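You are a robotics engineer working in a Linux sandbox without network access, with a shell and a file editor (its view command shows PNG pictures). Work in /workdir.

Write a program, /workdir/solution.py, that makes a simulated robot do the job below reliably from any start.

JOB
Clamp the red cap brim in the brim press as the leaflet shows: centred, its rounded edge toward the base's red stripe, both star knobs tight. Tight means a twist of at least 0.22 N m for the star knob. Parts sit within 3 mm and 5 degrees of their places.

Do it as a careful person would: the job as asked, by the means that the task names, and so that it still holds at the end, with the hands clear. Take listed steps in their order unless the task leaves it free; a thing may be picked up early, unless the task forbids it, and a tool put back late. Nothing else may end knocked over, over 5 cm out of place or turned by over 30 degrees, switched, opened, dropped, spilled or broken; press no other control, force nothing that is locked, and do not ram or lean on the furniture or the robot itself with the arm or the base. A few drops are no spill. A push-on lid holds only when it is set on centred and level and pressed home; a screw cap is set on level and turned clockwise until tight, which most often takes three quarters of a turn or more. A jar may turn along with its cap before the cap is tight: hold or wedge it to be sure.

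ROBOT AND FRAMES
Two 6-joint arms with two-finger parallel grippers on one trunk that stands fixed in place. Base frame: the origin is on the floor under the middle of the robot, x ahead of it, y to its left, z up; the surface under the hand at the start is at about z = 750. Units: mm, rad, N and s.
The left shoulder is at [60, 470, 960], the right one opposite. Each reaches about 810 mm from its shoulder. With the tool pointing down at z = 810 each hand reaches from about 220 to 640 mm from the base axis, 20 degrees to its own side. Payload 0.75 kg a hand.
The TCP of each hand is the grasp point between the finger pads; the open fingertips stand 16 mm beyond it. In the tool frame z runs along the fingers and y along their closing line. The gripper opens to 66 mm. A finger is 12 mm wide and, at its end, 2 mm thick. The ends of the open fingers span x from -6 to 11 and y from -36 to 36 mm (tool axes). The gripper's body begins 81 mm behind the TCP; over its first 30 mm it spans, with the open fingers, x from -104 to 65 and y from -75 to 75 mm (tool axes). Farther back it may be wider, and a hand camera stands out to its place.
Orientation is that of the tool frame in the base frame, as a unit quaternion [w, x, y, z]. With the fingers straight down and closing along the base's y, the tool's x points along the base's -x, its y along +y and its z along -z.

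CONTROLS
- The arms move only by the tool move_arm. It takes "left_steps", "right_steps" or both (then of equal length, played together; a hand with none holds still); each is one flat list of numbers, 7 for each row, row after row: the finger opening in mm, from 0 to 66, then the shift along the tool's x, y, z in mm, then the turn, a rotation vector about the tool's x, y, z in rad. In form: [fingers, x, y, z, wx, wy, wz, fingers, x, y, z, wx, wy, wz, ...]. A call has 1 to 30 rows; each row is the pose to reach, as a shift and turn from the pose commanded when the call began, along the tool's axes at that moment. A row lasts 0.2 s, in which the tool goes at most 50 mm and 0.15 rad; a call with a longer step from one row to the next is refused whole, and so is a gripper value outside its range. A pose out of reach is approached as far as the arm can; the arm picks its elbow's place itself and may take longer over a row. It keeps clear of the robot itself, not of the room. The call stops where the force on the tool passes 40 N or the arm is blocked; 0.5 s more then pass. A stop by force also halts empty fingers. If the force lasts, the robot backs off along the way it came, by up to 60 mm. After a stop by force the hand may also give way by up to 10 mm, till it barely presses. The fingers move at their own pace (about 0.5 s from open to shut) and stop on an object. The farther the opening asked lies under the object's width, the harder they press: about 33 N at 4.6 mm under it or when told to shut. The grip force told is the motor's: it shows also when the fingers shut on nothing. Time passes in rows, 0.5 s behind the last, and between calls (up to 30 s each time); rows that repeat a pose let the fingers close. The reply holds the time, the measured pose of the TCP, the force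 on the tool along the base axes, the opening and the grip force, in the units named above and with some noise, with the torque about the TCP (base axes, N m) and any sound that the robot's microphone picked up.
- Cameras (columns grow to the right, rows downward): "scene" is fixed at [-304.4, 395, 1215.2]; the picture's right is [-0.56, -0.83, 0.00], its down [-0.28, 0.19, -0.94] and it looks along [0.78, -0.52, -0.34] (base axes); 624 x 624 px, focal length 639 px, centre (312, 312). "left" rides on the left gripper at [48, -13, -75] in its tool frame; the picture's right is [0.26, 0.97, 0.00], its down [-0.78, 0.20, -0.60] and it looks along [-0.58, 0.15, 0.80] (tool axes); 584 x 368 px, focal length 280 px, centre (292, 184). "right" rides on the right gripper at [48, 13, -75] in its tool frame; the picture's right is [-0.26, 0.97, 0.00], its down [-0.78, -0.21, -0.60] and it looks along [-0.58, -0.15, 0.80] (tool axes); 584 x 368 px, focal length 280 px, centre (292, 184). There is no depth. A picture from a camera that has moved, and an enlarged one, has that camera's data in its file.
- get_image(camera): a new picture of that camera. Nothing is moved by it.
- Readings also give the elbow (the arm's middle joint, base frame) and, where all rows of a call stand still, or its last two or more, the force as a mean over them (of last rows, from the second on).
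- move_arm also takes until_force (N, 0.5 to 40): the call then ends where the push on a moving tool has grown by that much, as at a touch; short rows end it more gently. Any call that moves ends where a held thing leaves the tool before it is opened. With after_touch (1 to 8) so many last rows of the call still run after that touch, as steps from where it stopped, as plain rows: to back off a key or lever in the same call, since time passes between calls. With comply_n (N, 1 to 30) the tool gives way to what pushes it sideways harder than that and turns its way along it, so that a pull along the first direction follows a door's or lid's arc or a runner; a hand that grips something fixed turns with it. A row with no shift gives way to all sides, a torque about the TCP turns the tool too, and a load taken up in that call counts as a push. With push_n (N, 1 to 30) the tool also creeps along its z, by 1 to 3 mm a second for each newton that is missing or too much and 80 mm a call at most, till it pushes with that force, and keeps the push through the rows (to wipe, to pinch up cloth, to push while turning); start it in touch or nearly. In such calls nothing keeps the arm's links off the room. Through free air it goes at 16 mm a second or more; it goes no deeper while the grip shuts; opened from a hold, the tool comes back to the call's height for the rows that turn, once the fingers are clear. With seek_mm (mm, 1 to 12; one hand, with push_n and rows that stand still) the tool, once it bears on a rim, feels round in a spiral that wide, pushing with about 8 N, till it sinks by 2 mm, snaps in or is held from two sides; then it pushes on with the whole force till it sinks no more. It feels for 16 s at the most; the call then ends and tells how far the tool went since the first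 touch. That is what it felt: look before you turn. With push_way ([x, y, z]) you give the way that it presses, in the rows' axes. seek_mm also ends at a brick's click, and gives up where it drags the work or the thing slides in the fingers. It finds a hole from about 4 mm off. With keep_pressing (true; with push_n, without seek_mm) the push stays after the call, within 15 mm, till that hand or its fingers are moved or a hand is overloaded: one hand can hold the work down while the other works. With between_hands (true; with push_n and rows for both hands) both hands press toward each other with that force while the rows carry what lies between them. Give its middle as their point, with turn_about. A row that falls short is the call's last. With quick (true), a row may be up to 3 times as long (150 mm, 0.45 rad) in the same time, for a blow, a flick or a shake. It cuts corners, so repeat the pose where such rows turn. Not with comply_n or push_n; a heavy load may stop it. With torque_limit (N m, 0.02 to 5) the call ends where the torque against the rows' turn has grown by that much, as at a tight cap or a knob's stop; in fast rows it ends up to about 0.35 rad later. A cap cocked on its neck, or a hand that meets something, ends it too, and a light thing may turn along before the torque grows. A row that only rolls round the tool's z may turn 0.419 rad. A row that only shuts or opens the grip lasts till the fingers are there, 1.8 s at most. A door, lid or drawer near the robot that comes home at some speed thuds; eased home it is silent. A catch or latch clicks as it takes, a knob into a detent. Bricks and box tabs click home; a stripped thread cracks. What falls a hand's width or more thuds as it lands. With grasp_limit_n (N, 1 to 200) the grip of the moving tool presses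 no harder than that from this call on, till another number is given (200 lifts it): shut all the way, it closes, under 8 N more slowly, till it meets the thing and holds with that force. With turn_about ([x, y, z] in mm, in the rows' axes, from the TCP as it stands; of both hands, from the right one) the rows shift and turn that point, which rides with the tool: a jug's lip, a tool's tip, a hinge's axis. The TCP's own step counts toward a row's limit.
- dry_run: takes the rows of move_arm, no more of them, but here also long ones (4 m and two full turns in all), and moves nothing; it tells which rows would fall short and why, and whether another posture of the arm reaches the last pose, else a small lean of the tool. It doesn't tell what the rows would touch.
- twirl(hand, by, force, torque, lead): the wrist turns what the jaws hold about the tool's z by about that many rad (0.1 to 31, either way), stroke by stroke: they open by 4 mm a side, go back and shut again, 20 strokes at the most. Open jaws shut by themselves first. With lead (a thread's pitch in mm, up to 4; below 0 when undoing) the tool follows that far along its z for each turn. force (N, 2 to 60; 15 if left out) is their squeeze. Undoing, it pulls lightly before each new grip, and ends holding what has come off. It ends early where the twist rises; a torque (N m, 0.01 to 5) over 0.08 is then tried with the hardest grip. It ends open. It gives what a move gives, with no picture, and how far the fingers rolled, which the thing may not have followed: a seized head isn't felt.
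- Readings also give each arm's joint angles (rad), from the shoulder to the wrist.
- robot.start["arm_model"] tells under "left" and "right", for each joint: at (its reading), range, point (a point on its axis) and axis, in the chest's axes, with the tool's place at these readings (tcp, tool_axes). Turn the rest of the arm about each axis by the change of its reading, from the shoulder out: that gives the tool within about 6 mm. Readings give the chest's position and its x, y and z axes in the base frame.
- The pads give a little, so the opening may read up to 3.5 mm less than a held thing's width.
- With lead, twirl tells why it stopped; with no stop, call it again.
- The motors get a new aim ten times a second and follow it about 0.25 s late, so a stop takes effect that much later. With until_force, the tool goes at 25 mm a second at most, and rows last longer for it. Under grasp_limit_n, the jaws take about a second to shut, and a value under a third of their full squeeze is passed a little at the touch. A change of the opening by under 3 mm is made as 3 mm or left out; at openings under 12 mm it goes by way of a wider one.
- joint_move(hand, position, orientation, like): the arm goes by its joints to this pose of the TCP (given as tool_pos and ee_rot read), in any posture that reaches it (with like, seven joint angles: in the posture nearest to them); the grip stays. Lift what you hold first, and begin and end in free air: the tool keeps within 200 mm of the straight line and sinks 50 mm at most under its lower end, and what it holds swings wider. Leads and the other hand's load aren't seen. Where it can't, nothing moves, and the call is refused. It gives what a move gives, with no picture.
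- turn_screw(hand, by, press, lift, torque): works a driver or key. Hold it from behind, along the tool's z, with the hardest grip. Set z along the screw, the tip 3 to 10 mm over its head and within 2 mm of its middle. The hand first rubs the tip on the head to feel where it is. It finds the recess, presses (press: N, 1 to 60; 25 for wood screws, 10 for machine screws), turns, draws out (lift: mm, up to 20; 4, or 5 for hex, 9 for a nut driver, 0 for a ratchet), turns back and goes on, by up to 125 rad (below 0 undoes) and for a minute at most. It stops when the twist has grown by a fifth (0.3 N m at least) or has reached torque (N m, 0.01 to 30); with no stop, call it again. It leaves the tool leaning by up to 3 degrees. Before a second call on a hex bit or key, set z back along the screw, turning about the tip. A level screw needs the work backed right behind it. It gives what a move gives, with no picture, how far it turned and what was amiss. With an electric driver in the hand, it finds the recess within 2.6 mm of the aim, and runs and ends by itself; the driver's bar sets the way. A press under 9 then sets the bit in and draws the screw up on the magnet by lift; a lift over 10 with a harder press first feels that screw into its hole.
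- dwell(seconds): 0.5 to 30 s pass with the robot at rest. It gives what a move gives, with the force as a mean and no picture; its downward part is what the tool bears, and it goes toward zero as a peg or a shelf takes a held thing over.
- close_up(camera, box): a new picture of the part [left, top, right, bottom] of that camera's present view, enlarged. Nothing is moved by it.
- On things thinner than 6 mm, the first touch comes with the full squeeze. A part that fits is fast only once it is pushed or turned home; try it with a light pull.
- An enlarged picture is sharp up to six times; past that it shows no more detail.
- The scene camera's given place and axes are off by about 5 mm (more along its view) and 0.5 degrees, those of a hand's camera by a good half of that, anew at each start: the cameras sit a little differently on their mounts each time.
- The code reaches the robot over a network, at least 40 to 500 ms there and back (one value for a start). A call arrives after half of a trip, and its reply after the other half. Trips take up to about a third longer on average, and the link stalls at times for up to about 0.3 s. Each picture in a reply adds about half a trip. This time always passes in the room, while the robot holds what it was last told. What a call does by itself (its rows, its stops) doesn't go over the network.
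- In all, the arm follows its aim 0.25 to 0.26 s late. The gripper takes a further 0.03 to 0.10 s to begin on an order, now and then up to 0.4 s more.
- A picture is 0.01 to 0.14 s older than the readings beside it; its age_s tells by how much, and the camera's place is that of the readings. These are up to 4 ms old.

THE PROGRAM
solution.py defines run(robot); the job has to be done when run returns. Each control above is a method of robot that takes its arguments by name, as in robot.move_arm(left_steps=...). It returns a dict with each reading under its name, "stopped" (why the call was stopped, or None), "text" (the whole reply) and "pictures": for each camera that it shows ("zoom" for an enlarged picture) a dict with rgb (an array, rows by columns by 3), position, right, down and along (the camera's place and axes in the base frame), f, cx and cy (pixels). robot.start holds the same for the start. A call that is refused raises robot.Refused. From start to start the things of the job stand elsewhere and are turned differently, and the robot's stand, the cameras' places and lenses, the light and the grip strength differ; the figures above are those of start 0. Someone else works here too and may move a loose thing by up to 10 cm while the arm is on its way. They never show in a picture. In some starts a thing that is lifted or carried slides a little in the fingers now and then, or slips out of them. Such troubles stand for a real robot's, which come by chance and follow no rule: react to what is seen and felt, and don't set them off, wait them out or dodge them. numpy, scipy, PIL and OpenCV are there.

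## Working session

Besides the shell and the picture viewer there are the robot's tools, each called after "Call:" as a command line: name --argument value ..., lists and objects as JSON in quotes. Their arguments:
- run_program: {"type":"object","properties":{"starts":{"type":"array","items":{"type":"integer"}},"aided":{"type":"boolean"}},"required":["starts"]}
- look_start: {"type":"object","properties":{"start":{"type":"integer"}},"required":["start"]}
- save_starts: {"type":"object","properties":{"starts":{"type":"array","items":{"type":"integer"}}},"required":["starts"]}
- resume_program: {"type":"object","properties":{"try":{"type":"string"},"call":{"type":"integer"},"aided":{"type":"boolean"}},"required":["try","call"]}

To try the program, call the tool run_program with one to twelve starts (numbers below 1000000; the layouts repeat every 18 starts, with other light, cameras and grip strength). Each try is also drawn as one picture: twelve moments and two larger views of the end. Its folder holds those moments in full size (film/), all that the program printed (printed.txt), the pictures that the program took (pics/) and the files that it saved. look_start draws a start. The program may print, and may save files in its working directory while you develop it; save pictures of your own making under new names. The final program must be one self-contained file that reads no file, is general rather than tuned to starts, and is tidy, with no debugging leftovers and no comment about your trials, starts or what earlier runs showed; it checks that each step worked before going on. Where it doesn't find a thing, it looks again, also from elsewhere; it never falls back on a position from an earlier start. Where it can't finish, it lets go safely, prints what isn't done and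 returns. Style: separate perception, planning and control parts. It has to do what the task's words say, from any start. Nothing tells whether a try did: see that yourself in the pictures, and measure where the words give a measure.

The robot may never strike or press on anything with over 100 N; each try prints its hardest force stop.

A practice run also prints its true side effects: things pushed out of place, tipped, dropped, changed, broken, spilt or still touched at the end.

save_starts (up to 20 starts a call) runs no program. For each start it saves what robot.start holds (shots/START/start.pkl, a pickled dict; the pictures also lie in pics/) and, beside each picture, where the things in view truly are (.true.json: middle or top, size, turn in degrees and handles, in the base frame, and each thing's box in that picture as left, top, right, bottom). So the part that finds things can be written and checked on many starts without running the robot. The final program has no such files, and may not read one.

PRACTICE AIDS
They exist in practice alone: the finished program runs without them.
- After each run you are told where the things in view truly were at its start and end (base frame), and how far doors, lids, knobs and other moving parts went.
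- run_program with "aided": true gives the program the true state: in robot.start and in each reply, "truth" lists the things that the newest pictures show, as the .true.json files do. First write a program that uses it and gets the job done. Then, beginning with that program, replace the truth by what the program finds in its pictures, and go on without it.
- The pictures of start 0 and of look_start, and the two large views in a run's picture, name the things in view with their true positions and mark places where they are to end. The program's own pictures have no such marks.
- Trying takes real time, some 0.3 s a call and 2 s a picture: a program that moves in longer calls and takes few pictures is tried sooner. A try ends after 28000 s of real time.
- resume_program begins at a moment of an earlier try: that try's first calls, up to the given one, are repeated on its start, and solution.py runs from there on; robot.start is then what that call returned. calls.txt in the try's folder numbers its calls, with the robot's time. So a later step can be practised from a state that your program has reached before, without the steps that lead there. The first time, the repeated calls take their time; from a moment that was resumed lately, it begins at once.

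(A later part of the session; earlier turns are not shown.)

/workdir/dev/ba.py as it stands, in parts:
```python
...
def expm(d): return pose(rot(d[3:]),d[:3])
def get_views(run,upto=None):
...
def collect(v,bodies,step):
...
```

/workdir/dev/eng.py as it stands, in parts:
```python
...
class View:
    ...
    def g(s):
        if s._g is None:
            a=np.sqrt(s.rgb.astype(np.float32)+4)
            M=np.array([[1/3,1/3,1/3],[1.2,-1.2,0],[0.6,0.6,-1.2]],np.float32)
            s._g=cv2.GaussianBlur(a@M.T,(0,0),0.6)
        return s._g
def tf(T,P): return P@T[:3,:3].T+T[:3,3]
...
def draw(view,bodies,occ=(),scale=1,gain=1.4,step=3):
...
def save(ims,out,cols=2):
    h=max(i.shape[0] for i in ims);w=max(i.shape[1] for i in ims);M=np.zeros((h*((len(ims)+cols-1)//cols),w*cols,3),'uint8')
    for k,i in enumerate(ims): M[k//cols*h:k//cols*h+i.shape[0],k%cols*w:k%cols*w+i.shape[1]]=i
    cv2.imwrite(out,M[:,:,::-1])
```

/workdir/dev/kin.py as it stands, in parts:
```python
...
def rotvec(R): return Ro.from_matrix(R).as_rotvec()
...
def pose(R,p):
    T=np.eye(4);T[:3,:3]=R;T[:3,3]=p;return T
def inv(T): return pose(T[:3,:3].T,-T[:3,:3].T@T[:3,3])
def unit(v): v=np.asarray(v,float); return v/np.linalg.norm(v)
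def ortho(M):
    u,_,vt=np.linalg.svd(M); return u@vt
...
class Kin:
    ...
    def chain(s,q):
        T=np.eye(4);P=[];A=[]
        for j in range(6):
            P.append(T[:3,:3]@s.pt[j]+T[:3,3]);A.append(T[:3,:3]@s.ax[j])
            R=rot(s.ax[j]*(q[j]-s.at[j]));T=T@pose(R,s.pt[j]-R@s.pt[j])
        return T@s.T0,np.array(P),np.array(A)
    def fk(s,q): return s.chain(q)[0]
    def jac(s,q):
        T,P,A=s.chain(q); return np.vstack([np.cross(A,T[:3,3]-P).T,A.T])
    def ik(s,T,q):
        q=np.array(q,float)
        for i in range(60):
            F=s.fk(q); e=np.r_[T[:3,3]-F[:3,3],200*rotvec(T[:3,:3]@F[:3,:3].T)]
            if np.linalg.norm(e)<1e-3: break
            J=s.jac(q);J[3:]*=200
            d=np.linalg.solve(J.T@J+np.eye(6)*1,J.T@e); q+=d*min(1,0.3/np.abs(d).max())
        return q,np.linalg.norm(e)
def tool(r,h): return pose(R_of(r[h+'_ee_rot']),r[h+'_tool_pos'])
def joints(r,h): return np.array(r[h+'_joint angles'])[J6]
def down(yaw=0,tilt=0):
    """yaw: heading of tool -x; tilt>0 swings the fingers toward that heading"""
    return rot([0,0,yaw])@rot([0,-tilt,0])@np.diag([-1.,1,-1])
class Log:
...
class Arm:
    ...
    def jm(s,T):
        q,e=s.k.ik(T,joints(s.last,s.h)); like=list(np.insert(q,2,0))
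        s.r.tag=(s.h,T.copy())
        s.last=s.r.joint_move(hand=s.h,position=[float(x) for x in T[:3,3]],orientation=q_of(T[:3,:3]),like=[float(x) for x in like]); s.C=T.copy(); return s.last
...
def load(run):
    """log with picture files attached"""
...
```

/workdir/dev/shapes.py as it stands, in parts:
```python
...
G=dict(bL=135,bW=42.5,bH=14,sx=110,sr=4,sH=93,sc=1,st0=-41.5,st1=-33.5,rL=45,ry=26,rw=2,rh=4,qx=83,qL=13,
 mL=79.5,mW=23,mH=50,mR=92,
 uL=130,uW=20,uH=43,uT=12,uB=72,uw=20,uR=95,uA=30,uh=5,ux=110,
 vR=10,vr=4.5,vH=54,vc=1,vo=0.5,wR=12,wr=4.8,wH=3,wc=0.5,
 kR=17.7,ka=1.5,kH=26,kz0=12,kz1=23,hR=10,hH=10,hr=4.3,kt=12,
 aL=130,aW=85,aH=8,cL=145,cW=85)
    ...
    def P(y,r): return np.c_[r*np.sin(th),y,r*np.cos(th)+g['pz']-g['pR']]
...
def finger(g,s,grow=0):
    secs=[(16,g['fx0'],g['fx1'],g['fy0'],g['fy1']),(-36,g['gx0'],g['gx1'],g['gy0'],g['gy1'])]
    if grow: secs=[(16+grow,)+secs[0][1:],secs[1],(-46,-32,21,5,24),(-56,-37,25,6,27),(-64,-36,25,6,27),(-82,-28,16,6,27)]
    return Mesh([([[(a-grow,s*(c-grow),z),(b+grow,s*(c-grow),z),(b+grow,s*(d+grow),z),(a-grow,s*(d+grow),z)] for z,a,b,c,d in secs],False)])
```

```bash
cd /workdir/dev; cat > t6.py <<'E'
from ba import *
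np.set_printoptions(precision=2,suppress=True,linewidth=220)
D=pickle.load(open('cams.pkl','rb'))
def skew(v): return np.array([[0,-v[2],v[1]],[v[2],0,-v[0]],[-v[1],v[0],0]])
def feats(d,prev):
    K=d['K'];T,P,A=K.chain(d['q']);c=d['T0'][:3,3];R=d['T0'][:3,:3];q=d['q']
    tw=lambda a,p:np.r_[np.cross(a,c-p),a]
    S=[tw(A[j],P[j]) for j in range(6)]
    W=P[4];E=P[2];G_=T[:3,3]-T[:3,2]*120+T[:3,:3]@[-8,0,0]
    ms=[(1,0.8,(P[1]+E)/2),(2,0.9,(E+W)/2),(5,1.0,G_)]
    tau=np.array([sum(m*9.81*np.cross(p-P[j],[0,0,-1])@A[j]/1000 for k,m,p in ms if k>=j) for j in range(6)])
    d['tau']=tau
    F={}
    F['off']=S
    F['mount']=[np.r_[R[:,i],0,0,0]/300 for i in range(3)]+[np.r_[0,0,0,R[:,i]] for i in range(3)]
    F['base']=[np.r_[np.eye(3)[i],0,0,0]/300 for i in range(3)]+[tw(np.eye(3)[i],P[0]) for i in range(2)]
    F['comp']=[S[j]*tau[j]/(5,5,3,1,1,1)[j] for j in(1,2,3,4)]
    F['sgn']=[S[j]*np.tanh(tau[j]/0.05) for j in(3,4,5)]
    F['gain']=[S[j]*(q[j]-K.at[j]) for j in range(6)]
    F['sin']=[S[j]*f(q[j]) for j in range(6) for f in(np.sin,np.cos)]
    F['dir']=[S[j]*d['dir'][j] for j in range(6)]
    ax=[]
    for j in range(1,6):
        u=unit(np.cross(A[j],A[j-1])) if j!=2 else unit(E-P[1]);ax+=[tw(u,P[j])]
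        if j==2: ax+=[tw(np.cross(u,A[j]),P[j])]
    F['tilt']=ax
    F['len']=[np.r_[unit(v),0,0,0]/300 for v in(E-P[1],W-E,A[1],A[4],np.cross(A[1],A[3]))]
    return F
for run in sorted({d['run'] for d in D}):
  for h in('left','right'):
    dd=[d for d in D if d['run']==run and d['h']==h];pq=dd[0]['q'];dr=np.zeros(6)
    for d in dd:
        dr=np.clip(dr+(d['q']-pq)/0.005,-1,1);d['dir']=dr;pq=d['q']
    dd=[d for d in dd if d['ok']>0.65 and np.trace(d['cov'][:3,:3])<3]
    FF=[feats(d,None) for d in dd];Y=np.array([np.r_[d['T'][:3,3]-d['T0'][:3,3],rotvec(d['T'][:3,:3]@d['T0'][:3,:3].T)] for d in dd])
    Ws=[]
    for d in dd:
        R=np.kron(np.eye(2),d['T'][:3,:3]);Ws.append(np.linalg.cholesky(np.linalg.inv(R@d['cov']@R.T*4+np.diag([.3**2]*3+[.001**2]*3))).T*(0.5 if d['small'] else 1))
    Ws=np.array(Ws);print(run,h,len(dd))
    for use in ('off mount','off mount base','off mount comp','off mount comp base','off mount comp sgn','off mount comp gain','off mount comp dir','off mount comp tilt len base','off mount comp sin','off mount comp sgn gain dir tilt len base'):
        X=np.array([np.array(sum((F[k] for k in use.split()),[])).T for F in FF]);A=(Ws@X).reshape(-1,X.shape[2]);b=(Ws@Y[...,None]).ravel();w=np.ones(len(b))
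        for it in range(4):
            x=np.linalg.solve((A*w[:,None]).T@A+np.eye(A.shape[1])/.03**2,(A*w[:,None]).T@b);w=1/(1+((A@x-b)/3)**2)
        r=Y-X@x;print('  %-42s chi %.2f pos %.2f rot %.3f'%(use,np.median(np.abs(A@x-b))*1.48,np.median(np.linalg.norm(r[:,:3],axis=1)),np.degrees(np.median(np.linalg.norm(r[:,3:],axis=1)))), np.degrees(x) if use in('off mount comp','off mount comp dir') and run[-2:]!='16' else '')
E
OMP_NUM_THREADS=1 python3 t6.py
```

```text
../runs/005_start12 left 12
  off mount                                  chi 1.35 pos 2.99 rot 0.417 
  off mount base                             chi 1.24 pos 3.41 rot 0.429 
  off mount comp                             chi 1.01 pos 2.14 rot 0.379 [-1.68  2.17 -2.01  2.12  3.79 -1.34  0.    0.    0.   -0.07  0.85 -1.19 -0.5   0.05 -1.08  0.15]
  off mount comp base                        chi 1.14 pos 2.11 rot 0.454 
  off mount comp sgn                         chi 0.96 pos 2.17 rot 0.352 
  off mount comp gain                        chi 1.04 pos 1.91 rot 0.335 
  off mount comp dir                         chi 1.05 pos 2.09 rot 0.355 [-1.71  2.25 -2.04  2.15  3.74 -1.34  0.    0.    0.   -0.12  0.83 -1.15 -0.55  0.11 -1.41  0.12 -0.03  0.   -0.06 -0.08 -0.06  0.04]
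  off mount comp tilt len base               chi 0.99 pos 2.47 rot 0.397 
  off mount comp sin                         chi 0.92 pos 2.02 rot 0.387 
  off mount comp sgn gain dir tilt len base  chi 0.83 pos 2.17 rot 0.305 
../runs/005_start12 right 49
  off mount                                  chi 0.66 pos 3.94 rot 0.404 
  off mount base                             chi 0.65 pos 4.32 rot 0.480 
  off mount comp                             chi 0.55 pos 3.11 rot 0.489 [-0.21  1.56 -0.43 -1.06  2.47 -3.04 -0.   -0.   -0.    0.16  0.18  0.15 -0.42 -0.63 -0.97  0.6 ]
  off mount comp base                        chi 0.53 pos 3.18 rot 0.476 
  off mount comp sgn                         chi 0.50 pos 3.07 rot 0.481 
  off mount comp gain                        chi 0.56 pos 3.07 rot 0.548 
  off mount comp dir                         chi 0.54 pos 2.98 rot 0.479 [-0.21  1.53 -0.52 -1.06  2.47 -2.98 -0.   -0.   -0.    0.16  0.21  0.1  -0.4  -0.57 -1.    0.61 -0.03 -0.    0.01 -0.03  0.01 -0.02]
  off mount comp tilt len base               chi 0.54 pos 2.86 rot 0.476 
  off mount comp sin                         chi 0.60 pos 2.89 rot 0.537 
  off mount comp sgn gain dir tilt len base  chi 0.44 pos 2.49 rot 0.469 
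../runs/005_start16 left 47
  off mount                                  chi 1.12 pos 5.85 rot 0.834 
  off mount base                             chi 1.03 pos 4.68 rot 0.569 
  off mount comp                             chi 0.83 pos 5.37 rot 0.770 
  off mount comp base                        chi 0.95 pos 4.18 rot 0.670 
  off mount comp sgn                         chi 0.73 pos 5.34 rot 0.780 
  off mount comp gain                        chi 0.63 pos 4.78 rot 0.747 
  off mount comp dir                         chi 0.89 pos 5.20 rot 0.787 
  off mount comp tilt len base               chi 0.88 pos 4.22 rot 0.651 
  off mount comp sin                         chi 0.63 pos 4.83 rot 0.768 
  off mount comp sgn gain dir tilt len base  chi 0.79 pos 3.94 rot 0.601 
../runs/005_start16 right 40
  off mount                                  chi 0.59 pos 2.21 rot 0.250 
  off mount base                             chi 0.50 pos 1.55 rot 0.286 
  off mount comp                             chi 0.54 pos 1.90 rot 0.283 
  off mount comp base                        chi 0.47 pos 1.50 rot 0.290 
  off mount comp sgn                         chi 0.52 pos 1.86 rot 0.278 
  off mount comp gain                        chi 0.53 pos 1.72 rot 0.272 
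  off mount comp dir                         chi 0.50 pos 1.73 rot 0.262 
  off mount comp tilt len base               chi 0.43 pos 1.45 rot 0.287 
  off mount comp sin                         chi 0.56 pos 1.66 rot 0.266 
  off mount comp sgn gain dir tilt len base  chi 0.42 pos 1.22 rot 0.252 
../runs/005_start2 left 45
  off mount                                  chi 0.64 pos 1.61 rot 0.262 
  off mount base                             chi 0.60 pos 1.41 rot 0.219 
  off mount comp                             chi 0.47 pos 1.54 rot 0.282 [ 0.82 -0.98  0.93 -1.2  -0.95  0.87 -0.    0.   -0.   -0.28  0.27 -0.35  0.25 -0.48  0.97  0.6 ]
  off mount comp base                        chi 0.43 pos 1.42 rot 0.279 
  off mount comp sgn                         chi 0.48 pos 1.54 rot 0.280 
  off mount comp gain                        chi 0.45 pos 1.29 rot 0.283 
  off mount comp dir                         chi 0.44 pos 1.48 rot 0.269 [ 0.84 -1.01  0.79 -1.21 -0.94  0.87 -0.    0.   -0.   -0.27  0.29 -0.36  0.28 -0.38  0.94  0.54  0.04  0.01  0.03  0.03  0.    0.01]
  off mount comp tilt len base               chi 0.42 pos 1.38 rot 0.258 
  off mount comp sin                         chi 0.42 pos 1.26 rot 0.277 
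  off mount comp sgn gain dir tilt len base  chi 0.33 pos 0.87 rot 0.165 
../runs/005_start2 right 47
  off mount                                  chi 1.20 pos 3.68 rot 0.480 
  off mount base                             chi 1.15 pos 4.28 rot 0.736 
  off mount comp                             chi 0.83 pos 3.38 rot 0.641 [ 1.06 -1.68  0.23 -2.34  0.01 -1.65 -0.   -0.   -0.    0.72  0.34 -0.46  0.18  0.11  1.87  0.76]
  off mount comp base                        chi 0.79 pos 2.74 rot 0.484 
  off mount comp sgn                         chi 0.72 pos 3.80 rot 0.691 
  off mount comp gain                        chi 0.57 pos 2.08 rot 0.431 
  off mount comp dir                         chi 0.79 pos 3.23 rot 0.590 [ 1.05 -1.61  0.3  -2.32  0.08 -1.76 -0.   -0.   -0.    0.69  0.3  -0.39  0.17  0.    1.7   0.9   0.06 -0.01  0.01  0.02  0.04  0.  ]
  off mount comp tilt len base               chi 0.79 pos 2.74 rot 0.471 
  off mount comp sin                         chi 0.61 pos 2.08 rot 0.404 
  off mount comp sgn gain dir tilt len base  chi 0.49 pos 1.50 rot 0.292 
```

```bash
cd /workdir/dev; sed -i 's#0,0,0\]/300#0,0,0]*57.3#g' t6.py; sed -i 's/np.eye(A.shape\[1\])\/.03\*\*2/np.eye(A.shape[1])\/.05**2/' t6.py; sed -i "s/ and run\[-2:\]!='16'//; s/'off mount comp sin',//; s/'off mount base','off mount comp',/'off mount comp',/; s/('off mount comp','off mount comp dir')/('off mount comp sgn',)/" t6.py;  OMP_NUM_THREADS=1 python3 t6.py
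```

```text
../runs/005_start12 left 12
  off mount                                  chi 1.36 pos 2.92 rot 0.417 
  off mount comp                             chi 0.90 pos 2.07 rot 0.369 
  off mount comp base                        chi 0.54 pos 0.80 rot 0.153 
  off mount comp sgn                         chi 0.77 pos 2.06 rot 0.352 [-1.67  2.41 -2.34  2.15  3.7  -0.46  1.21  0.9  -0.45 -0.02  0.33 -0.47 -0.62  0.33 -1.55  0.92  0.09 -0.19 -0.04]
  off mount comp gain                        chi 0.90 pos 1.71 rot 0.330 
  off mount comp dir                         chi 0.83 pos 1.98 rot 0.356 
  off mount comp tilt len base               chi 0.51 pos 1.27 rot 0.249 
  off mount comp sgn gain dir tilt len base  chi 0.43 pos 1.29 rot 0.240 
../runs/005_start12 right 49
  off mount                                  chi 0.69 pos 3.98 rot 0.427 
  off mount comp                             chi 0.44 pos 2.26 rot 0.370 
  off mount comp base                        chi 0.16 pos 0.70 rot 0.112 
  off mount comp sgn                         chi 0.45 pos 2.25 rot 0.373 [-0.2   1.83 -0.62 -1.07  2.4  -1.95 -1.01  0.27 -1.45  0.07  0.84 -0.7  -0.46 -0.52 -1.1   0.14 -0.04  0.02  0.03]
  off mount comp gain                        chi 0.49 pos 1.54 rot 0.341 
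  off mount comp dir                         chi 0.47 pos 2.15 rot 0.367 
  off mount comp tilt len base               chi 0.15 pos 0.68 rot 0.118 
  off mount comp sgn gain dir tilt len base  chi 0.14 pos 0.52 rot 0.081 
../runs/005_start16 left 47
  off mount                                  chi 1.22 pos 3.73 rot 0.704 
  off mount comp                             chi 0.82 pos 3.10 rot 0.597 
  off mount comp base                        chi 0.44 pos 1.44 rot 0.195 
  off mount comp sgn                         chi 0.78 pos 3.11 rot 0.593 [ 0.14 -1.42  1.72  0.88 -2.85  0.88  0.47  3.58 -0.66 -0.4   0.67 -1.15  0.49 -0.16  0.43 -0.16 -0.04 -0.04 -0.13]
  off mount comp gain                        chi 0.68 pos 3.28 rot 0.554 
  off mount comp dir                         chi 0.81 pos 3.17 rot 0.577 
  off mount comp tilt len base               chi 0.44 pos 1.33 rot 0.189 
  off mount comp sgn gain dir tilt len base  chi 0.42 pos 1.27 rot 0.183 
../runs/005_start16 right 40
  off mount                                  chi 0.48 pos 1.72 rot 0.223 
  off mount comp                             chi 0.48 pos 1.59 rot 0.197 
  off mount comp base                        chi 0.28 pos 0.75 rot 0.138 
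  off mount comp sgn                         chi 0.45 pos 1.57 rot 0.189 [ 2.11  1.25 -0.86 -5.81  0.68  1.67  0.34  0.98 -1.57  0.5  -0.76  1.14 -0.23 -0.25 -0.18 -0.15  0.    0.02  0.1 ]
  off mount comp gain                        chi 0.43 pos 1.21 rot 0.189 
  off mount comp dir                         chi 0.47 pos 1.45 rot 0.187 
  off mount comp tilt len base               chi 0.28 pos 0.81 rot 0.144 
  off mount comp sgn gain dir tilt len base  chi 0.27 pos 0.76 rot 0.139 
../runs/005_start2 left 45
  off mount                                  chi 0.48 pos 1.54 rot 0.251 
  off mount comp                             chi 0.42 pos 1.35 rot 0.241 
  off mount comp base                        chi 0.20 pos 0.79 rot 0.115 
  off mount comp sgn                         chi 0.40 pos 1.33 rot 0.243 [ 0.76 -0.31  0.64 -1.14 -1.25  0.64 -0.03  2.43 -3.57 -0.21  0.38 -0.49  0.12 -0.23  0.2  -0.08  0.01 -0.01 -0.07]
  off mount comp gain                        chi 0.43 pos 1.29 rot 0.233 
  off mount comp dir                         chi 0.41 pos 1.30 rot 0.221 
  off mount comp tilt len base               chi 0.20 pos 0.79 rot 0.117 
  off mount comp sgn gain dir tilt len base  chi 0.20 pos 0.76 rot 0.107 
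../runs/005_start2 right 47
  off mount                                  chi 0.33 pos 0.95 rot 0.182 
  off mount comp                             chi 0.28 pos 0.89 rot 0.141 
  off mount comp base                        chi 0.21 pos 0.95 rot 0.147 
  off mount comp sgn                         chi 0.26 pos 0.93 rot 0.149 [ 1.12 -0.1   0.31 -2.37  0.01 -1.11 -0.08 -0.37 -8.11 -0.05  0.53 -0.87  0.04 -0.42  0.21  0.18  0.06 -0.08  0.03]
  off mount comp gain                        chi 0.27 pos 0.85 rot 0.147 
  off mount comp dir                         chi 0.27 pos 0.88 rot 0.142 
  off mount comp tilt len base               chi 0.22 pos 0.86 rot 0.158 
  off mount comp sgn gain dir tilt len base  chi 0.20 pos 0.85 rot 0.149 
```

```bash
cd /workdir
cat > dev/t7.py <<'E'
from ba import *
np.set_printoptions(precision=2,suppress=True,linewidth=200)
groups=[]
for s in(5,14):
    log,V=get_views(f'../runs/007_start{s}',59)
    for h in('left','right'): groups.append([v for v in V if v.cam==h])
for s in range(18):
    st=pickle.load(open(f'../shots/{s}/start.pkl','rb'))
    for h in('left','right'):
        v=View(st['pictures'][h]);v.mount=inv(tool(st,h))@v.T0;v.open=st[h+'_opening'];v.cam=h;groups.append([v])
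        if s<2: print(h,v.mount[:3,3],v.mount[:3,:3].round(4).tolist())
mm={h:[g[0].mount for g in groups if g[0].cam==h] for h in('left','right')}
MT={h:pose(ortho(np.mean([m[:3,:3] for m in mm[h]],0)),np.mean([m[:3,3] for m in mm[h]],0)) for h in mm};print({h:(MT[h][:3,3],MT[h][:3,:3].round(4).tolist(),np.std([m[:3,3] for m in mm[h]],0)) for h in MT})
keys=['fx0','fx1','fy1','gx0','gx1','gy0','gy1','fy0'];E=[np.eye(4) for g in groups]
def bod(G,v): return [(finger(G,s),pose(np.eye(3),[0,s*v.open/2,0])) for s in(1,-1)]
for sig in (12,12,8,8,5,5,3,3,2,2,1,1,1):
    n=len(keys)+6*len(groups);H=np.eye(n)*1e-2;g=np.zeros(n);qs=[]
    for gi,gr in enumerate(groups):
        o=len(keys)+6*gi;w=1/np.array([3]*3+[.007]*3)**2*20;H[o:o+6,o:o+6]+=np.diag(w);g[o:o+6]-=w*np.r_[E[gi][:3,3],rotvec(E[gi][:3,:3])]
        for v in gr:
            v.T=MT[v.cam]@E[gi];v.occ=[];B=bod(G,v);dV=[[(b[0].V-a[0].V)/1e-3 for a,b in zip(B,bod({**G,k:G[k]+1e-3},v))] for k in keys]
            for s in collect(v,B,4):
                m=B[s['b']][0];keep=s['sil']&(tf(v.T,s['P'])[:,2]>-15);s={k:(a[keep] if k!='b' else a) for k,a in s.items()}
                if not keep.any(): continue
                sg=sig*(v.f/280)**.5;off,w,a,st=rows(v,s,sg);w=w/sg**2;aw=a@v.T[:3,:3].T
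                J=np.hstack([((d[s['b']][m.E[s['e'],0]]*(1-s['fr'])[:,None]+d[s['b']][m.E[s['e'],1]]*s['fr'][:,None])*aw).sum(1)[:,None] for d in dV]+[-a,-np.cross(s['P'],a)])
                ix=np.r_[np.arange(len(keys)),o+np.arange(6)];H[np.ix_(ix,ix)]+=J.T@(J*w[:,None]);g[ix]+=J.T@(w*off);qs.append(((abs(off)<.7)&(st>0)).mean())
    x=np.linalg.solve(H,g)
    for j,k in enumerate(keys): G[k]+=x[j]
    for gi in range(len(groups)): E[gi]=E[gi]@expm(x[len(keys)+6*gi:][:6])
print(np.mean(qs),{k:round(G[k],2) for k in keys})
e=np.array([np.r_[T[:3,3],np.degrees(rotvec(T[:3,:3]))] for T in E]);print(e.mean(0),e.std(0));print(e[4:8])
json.dump(G,open('G.json','w'))
ims=[]
for v in (groups[0][0],groups[0][5],groups[1][8],groups[1][3]): ims.append(draw(v,[(finger(G,s,1.0),pose(np.eye(3),[0,s*v.open/2,0])) for s in(1,-1)] if v.f<300 else bod(G,v),gain=2))
save(ims,'../v/a.png')
E
cd dev; OMP_NUM_THREADS=1 python3 t7.py
cd ..; cat > solution.py <<'E'
import sys; sys.path.insert(0,'/workdir/dev')
from kin import *
np.set_printoptions(precision=1,suppress=True,linewidth=200)
def run(robot):
    robot=Log(robot); rng=np.random.default_rng(0)
    A=Arm(robot,'left');K=A.k
    def Q(r):
        q=joints(r,'left');M=tool(r,'left');F=K.fk(q);J=K.jac(q)
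        W=np.r_[[1/.1]*3,[1/.001]*3];e=np.r_[M[:3,3]-F[:3,3],rotvec(M[:3,:3]@F[:3,:3].T)]
        return q+np.linalg.solve((J*W[:,None]**2).T@J+np.eye(6)/.001**2,J.T@(W**2*e))
    def send(qs):
        rows=[]
        for q in qs:
            D=inv(A.C)@K.fk(q);rows+=[66]+list(D[:3,3])+list(rotvec(D[:3,:3]))
        A.last=robot.move_arm(left_steps=[float(x) for x in rows]);A.C=K.fk(qs[-1]);return Q(A.last)
    try:
      for p in ([400,30,900],[330,200,900]):
        A.jm(pose(down(-0.8),p));qc,_=K.ik(A.C,joints(A.last,'left'));q=Q(A.last)
        for j in range(6):
            st=[4,8,6,4,4,6][j]*1e-3;out=[]
            for d in [2,2,1,1,.5,.5,-1,-1,-1,-1,-1,-.5,-.5,-.5,1,1,1,1,1,.5]:
                qc=qc.copy();qc[j]+=d*st;robot.tag=(j,qc);q2=send([qc,qc]);out.append('%.1f/%.1f'%((q2-q)[j]*1e3,(qc-q2)[j]*1e3));o=np.abs(np.delete(q2-q,j)).max();q=q2
                if o>0.0015: out[-1]+='*'
            print(j,' '.join(out))
    finally: robot.save()
E
```

```text
left [ 47.47 -12.99 -74.61] [[0.2561, -0.776, -0.5765], [0.9666, 0.2063, 0.1518], [0.0011, -0.5961, 0.8029]]
right [ 48.51  12.76 -73.76] [[-0.2563, -0.7763, -0.5759], [0.9666, -0.2047, -0.1542], [0.0018, -0.5962, 0.8029]]
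left [ 48.29 -12.39 -74.49] [[0.2574, -0.7745, -0.5779], [0.9663, 0.2064, 0.1537], [0.0002, -0.598, 0.8015]]
right [ 47.99  12.4  -74.14] [[-0.2563, -0.7754, -0.5771], [0.9666, -0.2057, -0.153], [-0.0001, -0.597, 0.8022]]
{'left': (array([ 48.38, -12.78, -74.39]), [[0.2564, -0.7756, -0.5768], [0.9666, 0.2061, 0.1526], [0.0006, -0.5966, 0.8025]], array([0.55, 0.43, 0.16])), 'right': (array([ 48.13,  12.94, -73.88]), [[-0.2559, -0.7757, -0.5769], [0.9667, -0.2053, -0.1529], [0.0001, -0.5968, 0.8024]], array([0.3 , 0.37, 0.2 ]))}
0.8115724139528071 {'fx0': np.float64(-1.76), 'fx1': np.float64(8.2), 'fy1': np.float64(1.51), 'gx0': np.float64(-20.05), 'gx1': np.float64(18.4), 'gy0': np.float64(4.93), 'gy1': np.float64(24.96), 'fy0': np.float64(-0.11)}
[ 0.26  0.05  0.11  0.    0.02 -0.02] [1.5  1.38 2.27 0.05 0.07 0.13]
[[ 1.58  0.38  3.83 -0.05  0.06 -0.03]
 [-0.48 -0.08  2.19 -0.06  0.04 -0.34]
 [-1.23  0.01  0.95 -0.01 -0.03  0.04]
 [ 1.31  1.37  0.65 -0.05  0.04 -0.05]]
```

View /workdir/v/a.png

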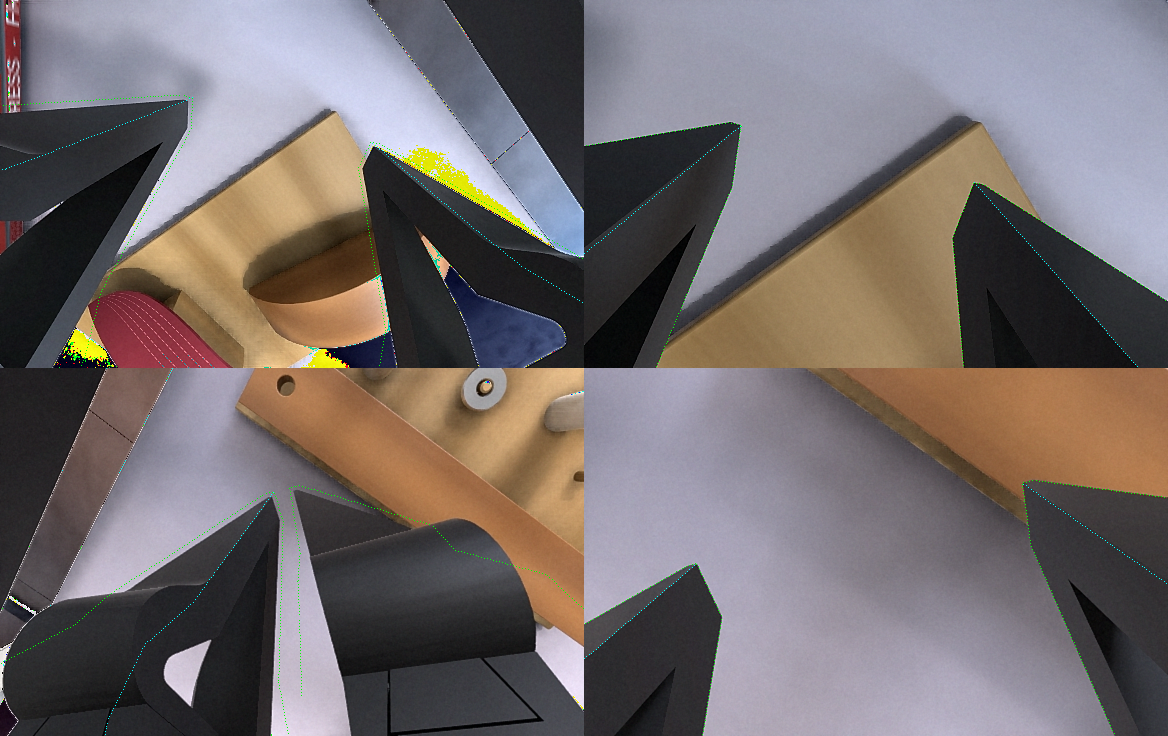

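Call:
run_program --starts '[1,2]'

```text
start 1: the program ran to its end; ended at 234 s after 242 calls; force stops 0; side effects: none; picture: runs/008_start1/film.png
truly, at the start (base frame, mm): press base middle [411.0, -74.0, 796.0], turned -178.0 degrees; lower mould middle [391.0, 305.0, 780.0], turned 178.0 degrees; cap brim middle [505.0, 201.0, 788.0], turned -92.0 degrees; upper mould middle [465.0, -345.0, 780.0], turned 0.0 degrees; stop sleeve middle [621.0, -250.0, 777.0], turned 126.0 degrees; washer middle [445.0, -225.0, 769.0], turned -90.0 degrees; stop sleeve middle [640.0, -197.0, 760.0], turned 79.0 degrees; washer middle [445.0, -280.0, 769.0], turned -90.0 degrees; star knob middle [561.0, -186.0, 763.0], turned -73.0 degrees; star knob middle [365.0, -280.0, 771.0], turned -90.0 degrees; brim board middle [445.0, 204.0, 777.0], turned -92.0 degrees; clamp board middle [465.0, -285.0, 761.0], turned -90.0 degrees
truly, at the end (base frame, mm): press base middle [411.0, -74.0, 796.0], turned -178.0 degrees; lower mould middle [391.0, 305.0, 780.0], turned 178.0 degrees; cap brim middle [505.0, 201.0, 788.0], turned -92.0 degrees; upper mould middle [465.0, -345.0, 780.0], turned 0.0 degrees; stop sleeve middle [621.0, -250.0, 777.0], turned 126.0 degrees; washer middle [445.0, -225.0, 769.0], turned -90.0 degrees; stop sleeve middle [640.0, -197.0, 760.0], turned 79.0 degrees; washer middle [445.0, -280.0, 769.0], turned -90.0 degrees; star knob middle [561.0, -186.0, 763.0], turned -73.0 degrees; star knob middle [365.0, -280.0, 771.0], turned -90.0 degrees; brim board middle [445.0, 204.0, 777.0], turned -92.0 degrees; clamp board middle [465.0, -285.0, 761.0], turned -90.0 degrees; baseball cap middle [619.0, 464.0, 796.0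], its own corners [[483.0, 536.0, 756.0], [489.0, 382.0, 756.0], [697.0, 403.0, 764.0], [698.0, 538.0, 766.0]], 70% lying open; baseball cap middle [622.0, 464.0, 799.0], its own corners [[473.0, 530.0, 765.0], [483.0, 380.0, 763.0], [693.0, 388.0, 765.0], [750.0, 557.0, 812.0]], 68% lying open; box lid middle [613.0, 458.0, 850.0], turned -88.0 degrees; baseball cap middle [644.0, 454.0, 824.0], its own corners [[515.0, 534.0, 788.0], [515.0, 391.0, 777.0], [723.0, 380.0, 810.0], [720.0, 516.0, 832.0]], 71% lying open
0 0.0/3.1* 5.1/6.0* 2.9/7.1 3.7/7.4 1.7/7.6* 2.1/7.5 -0.0/3.5 0.0/-0.5 -0.1/-4.4* -1.3/-7.1* -5.5/-5.6 -2.8/-4.8* -0.8/-6.0 -2.9/-5.1* -0.1/-1.0 0.1/2.9 0.1/6.9 3.4/7.5 4.5/7.0* 1.1/7.9
1 3.6/-3.1* 14.0/-1.0* 16.1/-9.1* 0.8/-1.9* 7.3/-5.2* 4.4/-5.7* -0.0/-13.7* 0.2/-21.8* -0.4/-29.4* -2.5/-35.0* -2.1/-40.8* -10.0/-34.8* -0.3/-38.5* -0.9/-41.6* 0.1/-33.7* -0.6/-25.2 0.5/-17.7* 4.0/-13.7* 3.9/-9.7* 0.8/-6.5
2 14.7/-12.9* 10.3/-11.2* 2.1/-7.2* 12.5/-13.8* 1.1/-11.9 -0.4/-8.5* -6.1/-8.4* -11.9/-2.5* -2.7/-5.8* -3.3/-8.5* -1.6/-12.9* -0.2/-15.6 -5.2/-13.4* -3.6/-12.8 4.0/-10.8* -0.3/-4.5* 4.8/-3.3* 12.7/-10.0* -0.1/-4.0* 1.7/-2.7*
3 8.2/-2.8* 0.1/5.1 5.9/3.2* 0.0/7.2 10.6/-1.4* 0.3/0.2* -0.0/-3.7 -9.9/2.2* 0.5/-2.3* -6.4/0.1* -0.1/-3.9 -0.5/-5.4* -7.5/0.1* 0.0/-1.9 0.0/2.1 7.0/-0.9* 0.0/3.1 6.3/0.7 0.8/3.9 5.7/0.3
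4 13.9/0.1 2.5/5.6 0.1/9.5 13.8/-0.3* -3.5/5.2 -0.1/7.3 0.1/3.2 -3.6/2.8 -0.2/-1.0 -2.9/-2.1 -3.9/-2.2* -0.1/-4.1 -3.8/-2.4 -0.0/-4.4 -0.2/-0.2 2.2/1.6 -0.1/5.8 11.2/-1.4* -0.7/3.3 -0.1/5.4
5 1.8/11.0 10.6/12.5* 16.0/2.4* 3.6/4.8 0.1/7.7 2.7/8.0 0.6/1.4 -0.1/-4.5 -2.2/-8.3 -14.9/0.6* -2.1/-3.3 0.0/-6.3 -3.7/-5.6 -3.8/-4.8 -0.0/1.2 0.0/7.2 1.9/11.3 10.9/6.4 -0.0/12.4 7.3/8.2*
0 0.3/2.9* 8.2/2.7* 0.5/6.1* 2.9/7.3* 3.1/6.2* 4.3/3.9* -0.1/0.0 -0.1/-3.8 -2.8/-5.0* -3.7/-5.3 -1.5/-7.9* -1.7/-8.2 -2.0/-8.2 -0.6/-9.6 -0.3/-5.3 0.0/-1.3 0.2/2.5* 3.2/3.3* 3.7/3.6 0.4/5.2*
1 1.9/-5.5* 12.2/-1.7* 11.0/-4.7* 11.7/-8.4* 2.9/-7.4* 5.1/-8.4 -0.1/-16.3* 0.2/-24.5* -9.8/-22.7* -2.7/-28.0* -6.3/-29.7 -6.1/-27.6* -2.3/-29.3* -7.3/-26.0* -0.3/-17.7* -0.2/-9.5* 4.5/-6.0* 10.9/-8.9* 6.7/-7.6 0.1/-3.8*
2 8.4/-4.0* 13.3/-5.3 3.7/-3.1 2.9/0.0* 6.0/-3.0* 5.1/-5.0* -0.3/-10.7* -4.8/-11.9* -3.8/-14.0* -10.2/-9.9* -4.2/-11.7* -1.8/-12.9* -3.0/-12.9* -1.8/-14.1 -0.8/-7.3* 0.5/-1.8 8.0/-3.8* 9.8/-7.6* 3.5/-5.2* 0.3/-2.5*
3 -0.6/4.9* 11.1/1.8* 4.7/1.1* 0.1/5.0 5.2/1.8* -0.4/4.2 0.0/0.2 0.0/-3.8 -2.2/-5.6 -12.9/3.2 -0.1/-0.7 0.0/-2.7 0.0/-4.7 -0.1/-6.6 -0.0/-2.6 0.1/1.3 3.9/1.4 3.7/1.7 0.5/5.2 4.1/3.1
4 8.8/3.3 8.4/2.9 0.1/6.8 9.2/1.6 0.0/3.6 0.0/5.6 1.0/0.7 -0.1/-3.3 -6.6/-0.7* -0.1/-4.7 -6.2/-2.5* -0.9/-3.6 0.0/-5.6 -9.3/1.7* 0.0/5.7 8.1/1.7 0.0/5.7 8.5/1.2 0.0/5.1 -0.2/7.3
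5 5.8/8.2* 11.8/8.4 12.3/2.1* 5.9/2.2 0.1/5.2 7.4/0.8 -1.3/-3.9* 0.4/-10.3* -14.6/-1.7 0.0/-7.7 -5.8/-8.0 -2.2/-8.8* -5.6/-6.2 0.0/-9.2 -0.1/-3.1 0.6/2.3* 6.5/1.8* 6.7/1.2 0.0/7.2 6.3/3.9*

start 2: the program ran to its end; ended at 250 s after 242 calls; force stops 0; side effects: none; picture: runs/008_start2/film.png
truly, at the start (base frame, mm): press base middle [397.0, 67.0, 796.0], turned -19.0 degrees; lower mould middle [280.0, 342.0, 783.0], turned 96.0 degrees; cap brim middle [477.0, 322.0, 788.0], turned -79.0 degrees; upper mould middle [429.0, -222.0, 780.0], turned 3.0 degrees; stop sleeve middle [501.0, -128.0, 785.0], turned -119.0 degrees; washer middle [402.0, -103.0, 769.0], turned -87.0 degrees; stop sleeve middle [550.0, -163.0, 785.0], turned -174.0 degrees; washer middle [405.0, -158.0, 769.0], turned -87.0 degrees; star knob middle [347.0, -99.0, 771.0], turned 31.0 degrees; star knob middle [325.0, -162.0, 771.0], turned -87.0 degrees; clamp board middle [425.0, -162.0, 761.0], turned -87.0 degrees; brim board middle [418.0, 310.0, 777.0], turned -79.0 degrees; cap brush middle [509.0, -378.0, 766.0], turned -62.0 degrees; brim press leaflet middle [719.0, 98.0, 883.0], turned -87.0 degrees
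truly, at the end (base frame, mm): press base middle [397.0, 67.0, 796.0], turned -19.0 degrees; lower mould middle [280.0, 342.0, 783.0], turned 96.0 degrees; cap brim middle [477.0, 322.0, 788.0], turned -79.0 degrees; upper mould middle [429.0, -222.0, 780.0], turned 3.0 degrees; stop sleeve middle [501.0, -128.0, 785.0], turned -119.0 degrees; washer middle [402.0, -103.0, 769.0], turned -87.0 degrees; stop sleeve middle [550.0, -163.0, 785.0], turned -174.0 degrees; washer middle [405.0, -158.0, 769.0], turned -87.0 degrees; star knob middle [347.0, -99.0, 771.0], turned 31.0 degrees; star knob middle [325.0, -162.0, 771.0], turned -87.0 degrees; brim board middle [418.0, 310.0, 777.0], turned -79.0 degrees; clamp board middle [425.0, -162.0, 761.0], turned -87.0 degrees; cap brush middle [509.0, -378.0, 766.0], turned -62.0 degrees; brim press leaflet middle [719.0, 98.0, 883.0], turned -87.0 degrees; baseball cap middle [572.0, 564.0, 799.0], its own corners [[423.0, 630.0, 765.0], [433.0, 480.0, 763.0], [643.0, 488.0, 765.0], [700.0, 657.0, 812.0]], 68% lying open; baseball cap middle [569.0, 564.0, 796.0], its own corners [[433.0, 636.0, 756.0], [439.0, 482.0, 756.0], [647.0, 503.0, 764.0], [648.0, 638.0, 766.0]], 70% lying open
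0 1.4/6.4* 9.1/5.3* 3.3/6.0 5.2/4.8 2.1/4.7 1.2/5.5 0.0/1.5 -0.0/-2.5* 0.0/-6.5* -7.2/-3.3 -4.5/-2.8* -0.7/-4.2 -3.1/-3.1 -2.5/-2.5 -0.4/1.8* 0.1/5.7 7.5/2.3* 1.6/4.7* 4.1/4.6 1.5/5.1
1 1.2/-0.7* 18.0/-2.7* 5.9/-0.6 7.5/-0.0 5.3/-1.4* 5.3/-2.7* -0.2/-10.6* 0.2/-18.8* -0.5/-26.3* -0.3/-34.0* 0.0/-42.0* -6.5/-39.5* -4.5/-39.0 -12.1/-30.9* -0.3/-22.7* 0.0/-14.7* 4.2/-10.9* 1.5/-4.3* 13.8/-10.1* 0.8/-6.9*
2 0.0/-0.4* 20.7/-9.1* 0.4/-3.5* 11.5/-9.0* 0.6/-6.6* -0.3/-3.3* -2.3/-7.0* -1.7/-11.2* 0.7/-17.9* -17.3/-6.6* -2.1/-10.5* -0.0/-13.5 -7.7/-8.8* -0.9/-10.9* 3.4/-8.3* 8.7/-10.9* 1.3/-6.2* 2.1/-2.3* 4.1/-0.4* 7.1/-4.5*
3 -0.1/6.2* 10.0/4.3* 9.6/-1.4 0.0/2.6 0.0/4.6 0.0/6.6 0.5/2.1* 0.0/-1.9 -5.3/-0.6 -2.4/-2.2* -0.0/-6.2 -3.6/-4.6* -0.0/-6.5 -0.4/-8.1 -0.1/-4.0* -0.0/-0.0 2.2/1.8* 0.4/5.4* 8.5/1.0* 1.3/1.7
4 10.2/3.5 9.7/1.8* -0.0/5.8 10.8/-0.9* 0.6/0.5 0.0/2.5 2.9/-4.4* -6.3/-2.1* 3.2/-9.2* -9.9/-3.3* 1.8/-9.2 -13.9/2.7* 0.0/0.7 -0.1/-1.2 -1.1/3.9 8.4/-0.5 0.0/3.5 11.6/-4.0 -0.1/0.1 0.0/2.1
5 4.4/7.1 15.7/3.4* 4.6/4.8* 1.7/9.1* 6.3/5.9* 3.1/5.7* 0.1/-0.3 -5.7/-0.6 0.0/-6.6 -5.6/-7.0 -5.8/-7.2 -4.7/-5.5 -6.7/-1.8 -0.5/-4.3 -0.1/1.8 3.0/4.8 5.7/5.1* 1.9/9.2* 8.0/7.2 0.1/10.2
0 0.3/5.2* 10.0/3.2* 1.7/5.5 4.5/5.0 1.6/5.4 4.1/3.2* 0.0/-0.8 -0.0/-4.8* -3.5/-5.3* -1.7/-7.6* -4.1/-7.5* -2.4/-7.1 -2.8/-6.3 -3.5/-4.8 -0.1/-0.6 0.5/2.8 4.9/1.9* 4.4/1.5 4.9/0.6 0.3/2.3*
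1 -0.1/-5.5* 13.4/-2.9* 11.2/-6.1* 6.8/-4.9* 5.1/-6.0 5.2/-7.2* -0.0/-15.1* 0.5/-23.7* -3.5/-28.1* -10.4/-25.8* -5.3/-28.5* -5.7/-26.8* -0.6/-30.1 -7.9/-26.2* -0.8/-17.4* -0.2/-9.3* 2.3/-3.6 12.6/-8.2* 4.6/-4.8* 1.4/-2.2
2 5.2/0.2* 14.3/-2.1* 3.0/0.9* 13.0/-6.1* 1.2/-4.3* -0.1/-1.2 -0.3/-6.9* -1.3/-11.5* -3.4/-14.1* -4.1/-16.0 -3.0/-19.0* -3.8/-18.2 -2.5/-18.7 -9.8/-11.9* -0.4/-5.6* 1.2/-0.7 11.2/-5.9* 5.1/-5.0 11.1/-10.2* -0.8/-6.3*
3 2.9/5.0* 13.9/-0.9* 0.0/3.1 1.6/5.5* 0.7/6.8 3.2/5.6 0.4/1.2 -0.0/-2.8 -4.4/-2.4 -2.2/-4.1 -3.2/-4.9 -4.2/-2.7 -1.9/-2.8* -1.5/-3.3 -0.5/1.2 3.7/1.5* 3.7/1.8 3.3/2.5 1.7/4.8* 0.9/5.8
4 -0.2/7.7* 10.8/4.9 13.6/-4.7 -1.2/0.5 -0.5/3.0 -1.0/6.0 0.1/1.9 -0.1/-2.0 -2.3/-3.7* -7.7/0.1 -0.1/-3.9 -6.6/0.7 -0.1/-1.2 -0.9/-2.3 -0.6/2.3 0.9/5.4 3.2/6.3* 10.7/-0.4 0.5/3.1 0.0/5.1
5 7.7/5.8* 14.6/3.1 0.3/8.9* 15.9/-1.0 0.0/2.0 0.1/4.9 -0.1/-1.0 -8.0/1.0* -3.4/-1.6* 0.1/-7.7 -8.7/-5.0 -8.3/0.3 0.0/-2.7 0.1/-5.8 0.1/0.2 4.6/1.6 0.1/7.5 8.3/5.2 9.3/1.9* -0.3/5.2
```

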